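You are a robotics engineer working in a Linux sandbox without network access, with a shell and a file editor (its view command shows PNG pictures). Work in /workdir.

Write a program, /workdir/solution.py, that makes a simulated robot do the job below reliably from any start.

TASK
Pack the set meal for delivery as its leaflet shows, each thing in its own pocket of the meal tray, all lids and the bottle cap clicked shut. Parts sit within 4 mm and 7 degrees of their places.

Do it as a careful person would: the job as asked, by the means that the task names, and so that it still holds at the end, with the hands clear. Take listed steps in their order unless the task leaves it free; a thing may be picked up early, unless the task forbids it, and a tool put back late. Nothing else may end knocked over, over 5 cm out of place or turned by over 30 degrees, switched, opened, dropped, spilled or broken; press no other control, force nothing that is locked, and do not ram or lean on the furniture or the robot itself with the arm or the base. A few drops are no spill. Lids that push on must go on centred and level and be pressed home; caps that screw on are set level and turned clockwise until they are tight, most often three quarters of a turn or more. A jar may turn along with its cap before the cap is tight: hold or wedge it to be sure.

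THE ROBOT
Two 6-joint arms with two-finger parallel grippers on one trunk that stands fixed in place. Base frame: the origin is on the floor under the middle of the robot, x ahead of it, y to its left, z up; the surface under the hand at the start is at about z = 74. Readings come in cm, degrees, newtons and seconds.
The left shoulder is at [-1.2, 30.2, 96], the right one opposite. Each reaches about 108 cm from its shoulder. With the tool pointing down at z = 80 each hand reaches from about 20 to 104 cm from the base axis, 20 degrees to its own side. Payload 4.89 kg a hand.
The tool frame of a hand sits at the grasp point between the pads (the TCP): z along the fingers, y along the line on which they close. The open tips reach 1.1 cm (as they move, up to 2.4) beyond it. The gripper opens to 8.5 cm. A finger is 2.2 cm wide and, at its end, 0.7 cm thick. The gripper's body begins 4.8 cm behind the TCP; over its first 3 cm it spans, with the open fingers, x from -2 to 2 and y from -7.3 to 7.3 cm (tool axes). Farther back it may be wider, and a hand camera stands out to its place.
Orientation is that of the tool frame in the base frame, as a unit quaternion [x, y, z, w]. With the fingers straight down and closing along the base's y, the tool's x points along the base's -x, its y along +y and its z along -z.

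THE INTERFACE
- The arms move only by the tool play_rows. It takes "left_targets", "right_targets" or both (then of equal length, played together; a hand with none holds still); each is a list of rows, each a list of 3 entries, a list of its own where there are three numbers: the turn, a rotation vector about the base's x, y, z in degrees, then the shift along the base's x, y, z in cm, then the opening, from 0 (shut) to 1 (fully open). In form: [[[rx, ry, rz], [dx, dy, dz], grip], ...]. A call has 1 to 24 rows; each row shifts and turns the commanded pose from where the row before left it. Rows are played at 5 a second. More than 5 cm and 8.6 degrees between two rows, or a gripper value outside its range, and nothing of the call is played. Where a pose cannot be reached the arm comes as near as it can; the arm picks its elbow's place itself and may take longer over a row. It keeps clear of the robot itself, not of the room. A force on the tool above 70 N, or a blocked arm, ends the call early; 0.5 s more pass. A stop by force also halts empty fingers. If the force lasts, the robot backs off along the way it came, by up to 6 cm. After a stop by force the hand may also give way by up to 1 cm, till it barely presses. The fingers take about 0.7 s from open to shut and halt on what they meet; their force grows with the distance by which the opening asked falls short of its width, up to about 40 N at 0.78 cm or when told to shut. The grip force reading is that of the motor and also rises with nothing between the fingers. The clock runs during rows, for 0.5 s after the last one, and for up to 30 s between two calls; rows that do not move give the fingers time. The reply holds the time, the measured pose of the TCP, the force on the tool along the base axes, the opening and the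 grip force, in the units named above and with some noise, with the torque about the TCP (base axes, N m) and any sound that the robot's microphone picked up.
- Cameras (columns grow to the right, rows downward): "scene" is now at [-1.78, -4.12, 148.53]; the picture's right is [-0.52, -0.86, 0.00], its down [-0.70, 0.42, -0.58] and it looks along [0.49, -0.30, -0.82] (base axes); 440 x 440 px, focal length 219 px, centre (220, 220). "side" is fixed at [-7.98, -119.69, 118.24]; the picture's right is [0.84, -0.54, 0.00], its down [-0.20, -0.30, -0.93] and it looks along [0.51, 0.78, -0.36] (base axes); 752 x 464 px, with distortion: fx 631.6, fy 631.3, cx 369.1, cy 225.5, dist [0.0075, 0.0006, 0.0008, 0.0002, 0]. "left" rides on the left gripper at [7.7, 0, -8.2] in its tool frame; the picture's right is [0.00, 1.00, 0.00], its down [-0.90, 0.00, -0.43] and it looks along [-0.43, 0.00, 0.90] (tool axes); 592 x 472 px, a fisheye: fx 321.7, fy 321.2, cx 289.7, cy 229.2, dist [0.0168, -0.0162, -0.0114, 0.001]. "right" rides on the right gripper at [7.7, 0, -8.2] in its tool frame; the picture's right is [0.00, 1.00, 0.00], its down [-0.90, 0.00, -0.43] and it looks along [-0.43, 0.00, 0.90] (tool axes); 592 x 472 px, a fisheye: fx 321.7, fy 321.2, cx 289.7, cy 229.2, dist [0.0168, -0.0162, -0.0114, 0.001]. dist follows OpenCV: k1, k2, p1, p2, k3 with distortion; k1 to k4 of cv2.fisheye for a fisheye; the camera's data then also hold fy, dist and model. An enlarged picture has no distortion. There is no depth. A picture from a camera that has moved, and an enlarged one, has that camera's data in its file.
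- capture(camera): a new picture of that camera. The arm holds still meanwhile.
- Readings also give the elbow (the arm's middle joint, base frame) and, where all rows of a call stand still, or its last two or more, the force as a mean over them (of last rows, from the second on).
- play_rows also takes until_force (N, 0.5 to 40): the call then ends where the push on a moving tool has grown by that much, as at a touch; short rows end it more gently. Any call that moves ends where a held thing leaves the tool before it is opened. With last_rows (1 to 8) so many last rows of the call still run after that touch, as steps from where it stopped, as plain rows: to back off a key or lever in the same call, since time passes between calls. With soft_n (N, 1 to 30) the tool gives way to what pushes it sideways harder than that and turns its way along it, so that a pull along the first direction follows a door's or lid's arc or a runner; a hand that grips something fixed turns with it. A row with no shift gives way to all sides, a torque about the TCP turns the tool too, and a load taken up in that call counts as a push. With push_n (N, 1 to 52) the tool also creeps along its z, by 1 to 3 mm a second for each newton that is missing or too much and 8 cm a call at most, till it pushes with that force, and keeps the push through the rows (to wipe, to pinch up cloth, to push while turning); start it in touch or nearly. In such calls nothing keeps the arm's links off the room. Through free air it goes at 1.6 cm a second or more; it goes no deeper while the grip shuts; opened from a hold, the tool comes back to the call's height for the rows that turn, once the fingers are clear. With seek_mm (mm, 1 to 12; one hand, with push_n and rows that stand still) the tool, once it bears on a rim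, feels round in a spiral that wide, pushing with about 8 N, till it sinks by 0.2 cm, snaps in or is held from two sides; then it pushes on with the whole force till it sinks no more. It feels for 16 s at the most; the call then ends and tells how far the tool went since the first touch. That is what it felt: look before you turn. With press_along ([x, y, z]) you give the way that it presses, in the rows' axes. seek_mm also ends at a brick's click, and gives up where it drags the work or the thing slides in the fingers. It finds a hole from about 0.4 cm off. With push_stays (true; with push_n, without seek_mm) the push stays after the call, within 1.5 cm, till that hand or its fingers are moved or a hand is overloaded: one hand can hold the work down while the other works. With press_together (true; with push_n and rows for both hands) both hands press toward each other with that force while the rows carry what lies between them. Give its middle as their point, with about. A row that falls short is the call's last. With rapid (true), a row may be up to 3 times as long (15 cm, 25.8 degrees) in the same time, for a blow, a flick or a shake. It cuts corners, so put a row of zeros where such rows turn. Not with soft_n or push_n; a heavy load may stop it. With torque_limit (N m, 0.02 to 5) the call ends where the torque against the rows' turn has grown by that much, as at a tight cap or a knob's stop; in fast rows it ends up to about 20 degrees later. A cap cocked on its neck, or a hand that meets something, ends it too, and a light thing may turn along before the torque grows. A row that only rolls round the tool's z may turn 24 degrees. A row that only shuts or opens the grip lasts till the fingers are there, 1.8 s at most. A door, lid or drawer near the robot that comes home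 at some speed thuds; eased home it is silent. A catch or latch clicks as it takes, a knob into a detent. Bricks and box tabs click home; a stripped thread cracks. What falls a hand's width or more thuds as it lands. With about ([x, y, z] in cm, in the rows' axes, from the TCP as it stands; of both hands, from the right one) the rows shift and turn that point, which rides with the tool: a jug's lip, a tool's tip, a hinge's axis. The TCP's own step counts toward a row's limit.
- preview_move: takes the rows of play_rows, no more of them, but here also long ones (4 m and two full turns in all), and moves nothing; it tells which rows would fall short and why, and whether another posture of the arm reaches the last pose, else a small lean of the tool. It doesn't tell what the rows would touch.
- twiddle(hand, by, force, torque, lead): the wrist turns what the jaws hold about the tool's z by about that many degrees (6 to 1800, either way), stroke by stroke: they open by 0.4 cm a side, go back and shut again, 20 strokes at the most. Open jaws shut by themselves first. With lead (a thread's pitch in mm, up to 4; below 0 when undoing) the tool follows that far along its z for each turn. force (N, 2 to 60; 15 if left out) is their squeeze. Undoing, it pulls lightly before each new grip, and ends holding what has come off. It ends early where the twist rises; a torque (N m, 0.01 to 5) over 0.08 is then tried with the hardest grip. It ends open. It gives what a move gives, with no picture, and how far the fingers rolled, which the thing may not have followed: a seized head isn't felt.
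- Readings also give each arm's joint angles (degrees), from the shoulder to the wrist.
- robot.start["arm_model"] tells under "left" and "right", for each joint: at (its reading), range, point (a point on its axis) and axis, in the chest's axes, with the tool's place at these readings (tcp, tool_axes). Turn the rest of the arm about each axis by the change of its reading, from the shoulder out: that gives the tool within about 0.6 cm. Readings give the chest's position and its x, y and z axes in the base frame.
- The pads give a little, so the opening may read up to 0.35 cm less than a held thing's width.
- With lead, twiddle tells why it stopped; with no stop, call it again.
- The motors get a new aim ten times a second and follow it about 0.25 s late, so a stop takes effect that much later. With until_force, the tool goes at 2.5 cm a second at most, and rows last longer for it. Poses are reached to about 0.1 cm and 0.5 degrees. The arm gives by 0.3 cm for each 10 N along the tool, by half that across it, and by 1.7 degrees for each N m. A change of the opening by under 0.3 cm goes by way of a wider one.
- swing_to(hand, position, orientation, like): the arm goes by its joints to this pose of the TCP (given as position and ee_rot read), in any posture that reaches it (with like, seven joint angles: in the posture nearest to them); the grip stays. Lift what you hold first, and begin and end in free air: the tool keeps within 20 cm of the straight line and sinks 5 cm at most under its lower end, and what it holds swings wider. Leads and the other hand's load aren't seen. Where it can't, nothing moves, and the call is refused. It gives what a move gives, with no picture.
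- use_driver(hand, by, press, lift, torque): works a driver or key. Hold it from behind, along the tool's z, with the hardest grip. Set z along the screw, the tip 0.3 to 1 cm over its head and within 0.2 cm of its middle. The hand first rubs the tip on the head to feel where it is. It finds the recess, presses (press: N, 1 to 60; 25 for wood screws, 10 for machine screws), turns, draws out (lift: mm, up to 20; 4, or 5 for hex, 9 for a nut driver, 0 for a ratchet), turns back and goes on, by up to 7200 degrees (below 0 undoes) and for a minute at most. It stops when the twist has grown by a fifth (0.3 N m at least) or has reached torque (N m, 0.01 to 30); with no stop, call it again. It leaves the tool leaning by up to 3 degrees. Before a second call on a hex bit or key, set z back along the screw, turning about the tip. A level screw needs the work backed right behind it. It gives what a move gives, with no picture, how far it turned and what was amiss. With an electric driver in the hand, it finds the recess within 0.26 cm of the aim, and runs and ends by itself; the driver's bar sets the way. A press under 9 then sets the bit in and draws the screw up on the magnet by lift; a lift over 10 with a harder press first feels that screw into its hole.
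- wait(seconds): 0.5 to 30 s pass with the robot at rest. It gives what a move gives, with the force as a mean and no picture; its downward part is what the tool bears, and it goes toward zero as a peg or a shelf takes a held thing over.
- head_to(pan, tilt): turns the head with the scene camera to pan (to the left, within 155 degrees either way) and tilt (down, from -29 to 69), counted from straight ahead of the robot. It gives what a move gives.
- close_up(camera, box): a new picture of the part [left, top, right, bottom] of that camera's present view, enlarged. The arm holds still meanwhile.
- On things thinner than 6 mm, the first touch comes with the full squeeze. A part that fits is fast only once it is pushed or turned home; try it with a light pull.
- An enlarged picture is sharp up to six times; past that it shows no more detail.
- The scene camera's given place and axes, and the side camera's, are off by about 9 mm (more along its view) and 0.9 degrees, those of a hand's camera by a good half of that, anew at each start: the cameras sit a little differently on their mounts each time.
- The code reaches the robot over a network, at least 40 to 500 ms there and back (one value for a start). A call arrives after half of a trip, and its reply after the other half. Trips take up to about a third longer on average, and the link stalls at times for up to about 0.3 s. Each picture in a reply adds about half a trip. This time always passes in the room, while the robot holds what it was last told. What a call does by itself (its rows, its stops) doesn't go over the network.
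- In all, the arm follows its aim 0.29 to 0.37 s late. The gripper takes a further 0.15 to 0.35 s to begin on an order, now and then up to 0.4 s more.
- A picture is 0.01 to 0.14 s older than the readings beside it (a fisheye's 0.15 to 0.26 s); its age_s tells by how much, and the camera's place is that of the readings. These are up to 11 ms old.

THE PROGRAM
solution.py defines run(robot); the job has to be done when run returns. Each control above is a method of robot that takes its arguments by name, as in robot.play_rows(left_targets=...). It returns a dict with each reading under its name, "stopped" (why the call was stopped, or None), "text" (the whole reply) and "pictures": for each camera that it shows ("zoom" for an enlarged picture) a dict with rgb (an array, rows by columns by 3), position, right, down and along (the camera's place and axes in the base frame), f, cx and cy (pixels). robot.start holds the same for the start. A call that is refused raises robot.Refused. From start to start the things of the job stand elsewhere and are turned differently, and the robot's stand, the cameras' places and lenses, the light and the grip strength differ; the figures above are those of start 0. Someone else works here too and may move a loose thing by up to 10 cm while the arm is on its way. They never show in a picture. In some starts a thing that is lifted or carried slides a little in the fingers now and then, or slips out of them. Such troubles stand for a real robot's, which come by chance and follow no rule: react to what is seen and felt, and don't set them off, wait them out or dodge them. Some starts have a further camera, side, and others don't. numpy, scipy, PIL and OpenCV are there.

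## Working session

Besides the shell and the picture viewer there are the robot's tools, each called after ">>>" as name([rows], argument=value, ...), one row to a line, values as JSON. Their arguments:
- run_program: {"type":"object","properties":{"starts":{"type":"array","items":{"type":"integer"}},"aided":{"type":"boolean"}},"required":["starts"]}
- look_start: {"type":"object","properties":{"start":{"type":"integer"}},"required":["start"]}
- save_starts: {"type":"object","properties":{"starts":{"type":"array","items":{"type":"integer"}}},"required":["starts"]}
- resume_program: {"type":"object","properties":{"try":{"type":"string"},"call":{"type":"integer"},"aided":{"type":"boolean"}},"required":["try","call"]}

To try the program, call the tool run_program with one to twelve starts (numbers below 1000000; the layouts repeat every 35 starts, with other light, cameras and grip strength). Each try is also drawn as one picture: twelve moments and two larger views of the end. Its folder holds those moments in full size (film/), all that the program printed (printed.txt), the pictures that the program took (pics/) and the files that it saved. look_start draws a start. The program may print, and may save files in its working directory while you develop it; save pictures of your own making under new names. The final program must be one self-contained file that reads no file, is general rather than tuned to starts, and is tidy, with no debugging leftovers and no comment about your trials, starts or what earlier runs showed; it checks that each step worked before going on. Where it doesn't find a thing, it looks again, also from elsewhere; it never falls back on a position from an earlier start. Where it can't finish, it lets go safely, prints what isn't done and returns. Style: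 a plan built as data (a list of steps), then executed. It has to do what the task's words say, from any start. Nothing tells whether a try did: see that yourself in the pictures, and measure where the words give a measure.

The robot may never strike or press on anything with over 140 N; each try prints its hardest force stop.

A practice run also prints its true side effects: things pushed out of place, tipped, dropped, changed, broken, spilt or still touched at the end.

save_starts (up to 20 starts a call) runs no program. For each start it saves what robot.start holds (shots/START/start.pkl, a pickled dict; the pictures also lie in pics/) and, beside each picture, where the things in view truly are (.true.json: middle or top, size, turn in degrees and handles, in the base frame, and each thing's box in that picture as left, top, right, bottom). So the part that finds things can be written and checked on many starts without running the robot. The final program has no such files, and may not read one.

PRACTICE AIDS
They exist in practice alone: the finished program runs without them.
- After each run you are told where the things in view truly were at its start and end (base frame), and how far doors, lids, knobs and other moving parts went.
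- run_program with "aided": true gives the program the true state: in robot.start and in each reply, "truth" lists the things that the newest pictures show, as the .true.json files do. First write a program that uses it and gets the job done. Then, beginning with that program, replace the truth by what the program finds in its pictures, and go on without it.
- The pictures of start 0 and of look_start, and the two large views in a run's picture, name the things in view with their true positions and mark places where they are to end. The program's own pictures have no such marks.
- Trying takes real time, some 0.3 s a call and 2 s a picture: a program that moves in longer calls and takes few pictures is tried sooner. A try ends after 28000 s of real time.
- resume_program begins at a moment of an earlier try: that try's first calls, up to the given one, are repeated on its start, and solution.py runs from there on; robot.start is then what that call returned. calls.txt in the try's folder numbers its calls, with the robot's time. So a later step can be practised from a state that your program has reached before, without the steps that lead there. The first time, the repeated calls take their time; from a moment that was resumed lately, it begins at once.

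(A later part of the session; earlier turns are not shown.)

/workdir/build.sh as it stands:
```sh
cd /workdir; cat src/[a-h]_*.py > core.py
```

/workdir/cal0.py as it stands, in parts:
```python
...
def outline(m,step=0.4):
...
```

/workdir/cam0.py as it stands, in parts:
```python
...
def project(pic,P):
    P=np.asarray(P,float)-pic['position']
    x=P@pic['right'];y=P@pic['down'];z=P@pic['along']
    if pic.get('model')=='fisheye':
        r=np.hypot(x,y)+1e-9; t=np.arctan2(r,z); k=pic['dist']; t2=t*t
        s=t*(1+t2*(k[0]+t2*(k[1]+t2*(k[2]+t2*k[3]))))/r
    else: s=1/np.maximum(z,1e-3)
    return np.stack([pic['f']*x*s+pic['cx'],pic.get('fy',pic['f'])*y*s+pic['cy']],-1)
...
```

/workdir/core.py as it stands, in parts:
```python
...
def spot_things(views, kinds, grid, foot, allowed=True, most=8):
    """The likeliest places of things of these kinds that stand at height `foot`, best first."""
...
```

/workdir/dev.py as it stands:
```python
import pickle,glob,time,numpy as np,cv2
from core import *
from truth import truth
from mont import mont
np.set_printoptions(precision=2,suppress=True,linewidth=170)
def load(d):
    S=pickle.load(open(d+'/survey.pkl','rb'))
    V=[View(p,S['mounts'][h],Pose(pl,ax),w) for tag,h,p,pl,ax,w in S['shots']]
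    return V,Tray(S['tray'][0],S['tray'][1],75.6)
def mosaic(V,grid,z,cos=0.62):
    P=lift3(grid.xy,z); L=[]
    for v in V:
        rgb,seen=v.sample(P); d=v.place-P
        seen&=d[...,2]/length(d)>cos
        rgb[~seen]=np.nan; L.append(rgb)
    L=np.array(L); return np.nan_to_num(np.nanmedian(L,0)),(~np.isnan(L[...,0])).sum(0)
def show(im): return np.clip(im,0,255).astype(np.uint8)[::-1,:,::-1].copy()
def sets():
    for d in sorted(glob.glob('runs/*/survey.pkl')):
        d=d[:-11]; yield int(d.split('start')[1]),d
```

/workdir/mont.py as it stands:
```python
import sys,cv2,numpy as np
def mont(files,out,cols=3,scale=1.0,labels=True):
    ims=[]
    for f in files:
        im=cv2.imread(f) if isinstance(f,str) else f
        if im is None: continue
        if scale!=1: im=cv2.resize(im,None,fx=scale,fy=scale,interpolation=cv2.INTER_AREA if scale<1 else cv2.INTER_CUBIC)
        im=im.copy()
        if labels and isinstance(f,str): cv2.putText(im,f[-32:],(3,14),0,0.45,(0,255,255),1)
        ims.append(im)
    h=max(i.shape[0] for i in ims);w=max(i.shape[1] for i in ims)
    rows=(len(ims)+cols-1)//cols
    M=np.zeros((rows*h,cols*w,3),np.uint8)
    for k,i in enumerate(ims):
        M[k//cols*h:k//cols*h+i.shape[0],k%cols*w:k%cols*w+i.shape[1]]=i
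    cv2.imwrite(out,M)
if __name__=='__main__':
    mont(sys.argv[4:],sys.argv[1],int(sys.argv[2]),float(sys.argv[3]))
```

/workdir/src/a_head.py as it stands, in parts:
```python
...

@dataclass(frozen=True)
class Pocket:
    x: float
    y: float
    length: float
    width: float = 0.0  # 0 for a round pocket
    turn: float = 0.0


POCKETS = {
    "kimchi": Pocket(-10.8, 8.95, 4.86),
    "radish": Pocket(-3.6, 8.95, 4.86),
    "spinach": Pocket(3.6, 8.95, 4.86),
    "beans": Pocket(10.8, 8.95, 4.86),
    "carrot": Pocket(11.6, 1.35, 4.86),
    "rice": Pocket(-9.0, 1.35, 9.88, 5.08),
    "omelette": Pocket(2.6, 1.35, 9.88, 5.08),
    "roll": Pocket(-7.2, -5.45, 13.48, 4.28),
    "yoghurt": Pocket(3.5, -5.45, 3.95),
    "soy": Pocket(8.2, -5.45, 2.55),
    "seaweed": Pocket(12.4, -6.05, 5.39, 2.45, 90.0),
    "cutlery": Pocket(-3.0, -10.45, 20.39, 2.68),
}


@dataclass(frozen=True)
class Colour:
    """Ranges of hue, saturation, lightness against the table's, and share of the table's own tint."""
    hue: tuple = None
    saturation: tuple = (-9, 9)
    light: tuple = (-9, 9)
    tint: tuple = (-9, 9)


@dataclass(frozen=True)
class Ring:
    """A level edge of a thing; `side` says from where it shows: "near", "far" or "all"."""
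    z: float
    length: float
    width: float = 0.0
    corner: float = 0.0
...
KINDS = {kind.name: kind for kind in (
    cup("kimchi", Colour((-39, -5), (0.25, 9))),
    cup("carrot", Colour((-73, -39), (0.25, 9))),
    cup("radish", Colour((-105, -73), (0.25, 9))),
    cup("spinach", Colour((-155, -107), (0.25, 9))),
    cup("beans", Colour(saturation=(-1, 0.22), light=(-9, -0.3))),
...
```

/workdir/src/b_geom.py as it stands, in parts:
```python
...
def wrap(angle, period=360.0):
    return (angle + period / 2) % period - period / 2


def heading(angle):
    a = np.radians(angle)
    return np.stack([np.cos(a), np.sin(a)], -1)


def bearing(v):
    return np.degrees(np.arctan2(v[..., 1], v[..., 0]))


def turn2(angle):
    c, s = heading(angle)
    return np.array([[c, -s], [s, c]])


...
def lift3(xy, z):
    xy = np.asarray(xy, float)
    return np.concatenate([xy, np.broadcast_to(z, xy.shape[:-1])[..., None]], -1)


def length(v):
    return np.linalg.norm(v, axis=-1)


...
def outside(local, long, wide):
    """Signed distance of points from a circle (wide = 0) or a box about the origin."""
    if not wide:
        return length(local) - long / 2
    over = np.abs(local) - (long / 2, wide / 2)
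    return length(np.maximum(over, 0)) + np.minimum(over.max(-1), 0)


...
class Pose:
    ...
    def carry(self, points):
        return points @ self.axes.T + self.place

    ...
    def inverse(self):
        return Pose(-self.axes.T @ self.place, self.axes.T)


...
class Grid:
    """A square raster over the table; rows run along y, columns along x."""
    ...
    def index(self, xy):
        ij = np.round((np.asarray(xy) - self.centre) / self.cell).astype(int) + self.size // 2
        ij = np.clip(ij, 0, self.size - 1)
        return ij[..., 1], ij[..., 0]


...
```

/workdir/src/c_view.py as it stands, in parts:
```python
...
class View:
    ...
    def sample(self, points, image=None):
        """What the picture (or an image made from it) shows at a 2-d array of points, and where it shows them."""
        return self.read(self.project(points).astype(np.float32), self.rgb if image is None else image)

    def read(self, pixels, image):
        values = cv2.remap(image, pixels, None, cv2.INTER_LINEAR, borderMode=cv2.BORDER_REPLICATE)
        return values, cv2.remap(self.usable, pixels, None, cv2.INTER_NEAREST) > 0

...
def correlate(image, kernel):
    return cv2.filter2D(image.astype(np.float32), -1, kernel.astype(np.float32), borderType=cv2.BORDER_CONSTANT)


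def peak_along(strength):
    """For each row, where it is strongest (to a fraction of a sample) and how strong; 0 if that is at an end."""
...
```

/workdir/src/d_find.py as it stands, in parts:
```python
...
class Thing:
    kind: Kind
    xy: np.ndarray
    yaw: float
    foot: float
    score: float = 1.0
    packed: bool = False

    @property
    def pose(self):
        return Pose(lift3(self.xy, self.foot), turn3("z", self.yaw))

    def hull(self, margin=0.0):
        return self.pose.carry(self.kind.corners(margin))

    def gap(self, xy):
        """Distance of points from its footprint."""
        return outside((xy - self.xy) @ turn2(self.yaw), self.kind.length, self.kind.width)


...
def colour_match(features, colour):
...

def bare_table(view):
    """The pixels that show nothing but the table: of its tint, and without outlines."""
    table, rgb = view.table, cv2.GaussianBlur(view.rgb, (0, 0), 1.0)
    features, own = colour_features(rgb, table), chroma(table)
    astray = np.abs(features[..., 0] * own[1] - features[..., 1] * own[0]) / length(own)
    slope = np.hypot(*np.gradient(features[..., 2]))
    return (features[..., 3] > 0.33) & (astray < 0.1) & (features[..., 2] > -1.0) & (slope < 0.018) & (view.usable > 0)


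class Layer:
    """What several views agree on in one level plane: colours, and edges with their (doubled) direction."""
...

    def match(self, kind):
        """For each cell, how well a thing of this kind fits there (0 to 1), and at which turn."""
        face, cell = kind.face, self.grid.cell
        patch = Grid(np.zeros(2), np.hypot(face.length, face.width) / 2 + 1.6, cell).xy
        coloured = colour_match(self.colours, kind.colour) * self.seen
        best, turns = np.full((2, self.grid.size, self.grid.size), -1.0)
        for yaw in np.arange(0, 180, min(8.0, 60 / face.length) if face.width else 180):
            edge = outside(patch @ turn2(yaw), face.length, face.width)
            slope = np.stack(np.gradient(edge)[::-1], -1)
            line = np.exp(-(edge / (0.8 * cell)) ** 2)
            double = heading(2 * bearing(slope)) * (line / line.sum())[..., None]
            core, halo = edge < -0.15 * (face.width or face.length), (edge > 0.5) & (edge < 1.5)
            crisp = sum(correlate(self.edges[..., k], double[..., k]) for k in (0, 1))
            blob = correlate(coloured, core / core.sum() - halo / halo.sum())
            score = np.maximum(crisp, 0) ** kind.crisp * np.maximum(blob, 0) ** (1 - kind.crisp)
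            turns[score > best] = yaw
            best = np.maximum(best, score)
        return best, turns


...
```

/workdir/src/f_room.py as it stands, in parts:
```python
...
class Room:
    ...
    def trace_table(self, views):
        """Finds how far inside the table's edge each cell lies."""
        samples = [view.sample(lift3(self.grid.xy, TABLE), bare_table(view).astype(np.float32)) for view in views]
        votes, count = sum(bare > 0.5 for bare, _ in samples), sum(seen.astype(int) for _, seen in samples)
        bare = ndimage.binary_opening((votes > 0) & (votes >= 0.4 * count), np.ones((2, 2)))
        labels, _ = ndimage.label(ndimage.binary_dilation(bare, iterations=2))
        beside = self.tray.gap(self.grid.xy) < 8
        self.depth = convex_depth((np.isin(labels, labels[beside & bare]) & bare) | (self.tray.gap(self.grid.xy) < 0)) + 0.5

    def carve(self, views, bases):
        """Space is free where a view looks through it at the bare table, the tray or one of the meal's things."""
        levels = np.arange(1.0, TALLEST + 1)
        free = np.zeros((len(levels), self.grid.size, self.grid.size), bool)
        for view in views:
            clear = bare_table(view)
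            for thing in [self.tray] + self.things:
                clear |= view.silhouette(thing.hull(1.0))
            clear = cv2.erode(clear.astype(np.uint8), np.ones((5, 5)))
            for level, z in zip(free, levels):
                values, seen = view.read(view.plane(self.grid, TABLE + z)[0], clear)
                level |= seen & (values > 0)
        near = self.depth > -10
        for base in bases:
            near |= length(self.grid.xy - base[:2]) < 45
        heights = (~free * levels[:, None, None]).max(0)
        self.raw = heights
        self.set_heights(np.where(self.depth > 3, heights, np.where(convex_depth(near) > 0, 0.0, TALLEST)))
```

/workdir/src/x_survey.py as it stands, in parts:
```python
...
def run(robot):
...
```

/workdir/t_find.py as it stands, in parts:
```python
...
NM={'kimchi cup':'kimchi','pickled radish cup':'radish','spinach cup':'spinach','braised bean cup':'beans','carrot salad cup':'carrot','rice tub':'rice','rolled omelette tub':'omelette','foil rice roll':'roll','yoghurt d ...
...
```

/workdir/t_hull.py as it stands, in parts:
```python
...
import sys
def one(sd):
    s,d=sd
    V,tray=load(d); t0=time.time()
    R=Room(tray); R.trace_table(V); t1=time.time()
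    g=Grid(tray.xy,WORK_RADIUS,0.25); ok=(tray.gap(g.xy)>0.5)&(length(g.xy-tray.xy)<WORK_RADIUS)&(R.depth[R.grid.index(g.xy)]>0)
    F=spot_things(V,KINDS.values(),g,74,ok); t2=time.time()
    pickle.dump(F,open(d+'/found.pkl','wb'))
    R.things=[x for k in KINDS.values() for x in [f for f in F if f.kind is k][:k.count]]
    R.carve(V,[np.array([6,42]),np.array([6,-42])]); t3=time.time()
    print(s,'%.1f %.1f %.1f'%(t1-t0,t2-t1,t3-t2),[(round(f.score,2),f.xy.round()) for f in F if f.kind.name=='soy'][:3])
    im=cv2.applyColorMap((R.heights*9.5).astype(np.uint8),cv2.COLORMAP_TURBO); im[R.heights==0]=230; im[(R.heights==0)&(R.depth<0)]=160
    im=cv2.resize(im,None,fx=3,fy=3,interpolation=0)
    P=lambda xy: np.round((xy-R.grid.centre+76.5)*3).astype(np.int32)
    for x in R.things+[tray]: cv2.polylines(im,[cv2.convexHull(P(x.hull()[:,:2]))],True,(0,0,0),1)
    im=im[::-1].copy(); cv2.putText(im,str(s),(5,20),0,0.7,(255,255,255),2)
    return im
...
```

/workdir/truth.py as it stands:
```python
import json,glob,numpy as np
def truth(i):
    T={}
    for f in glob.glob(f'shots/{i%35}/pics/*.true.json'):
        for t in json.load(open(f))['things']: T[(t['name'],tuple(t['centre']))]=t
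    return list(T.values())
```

View /tmp/m1.png

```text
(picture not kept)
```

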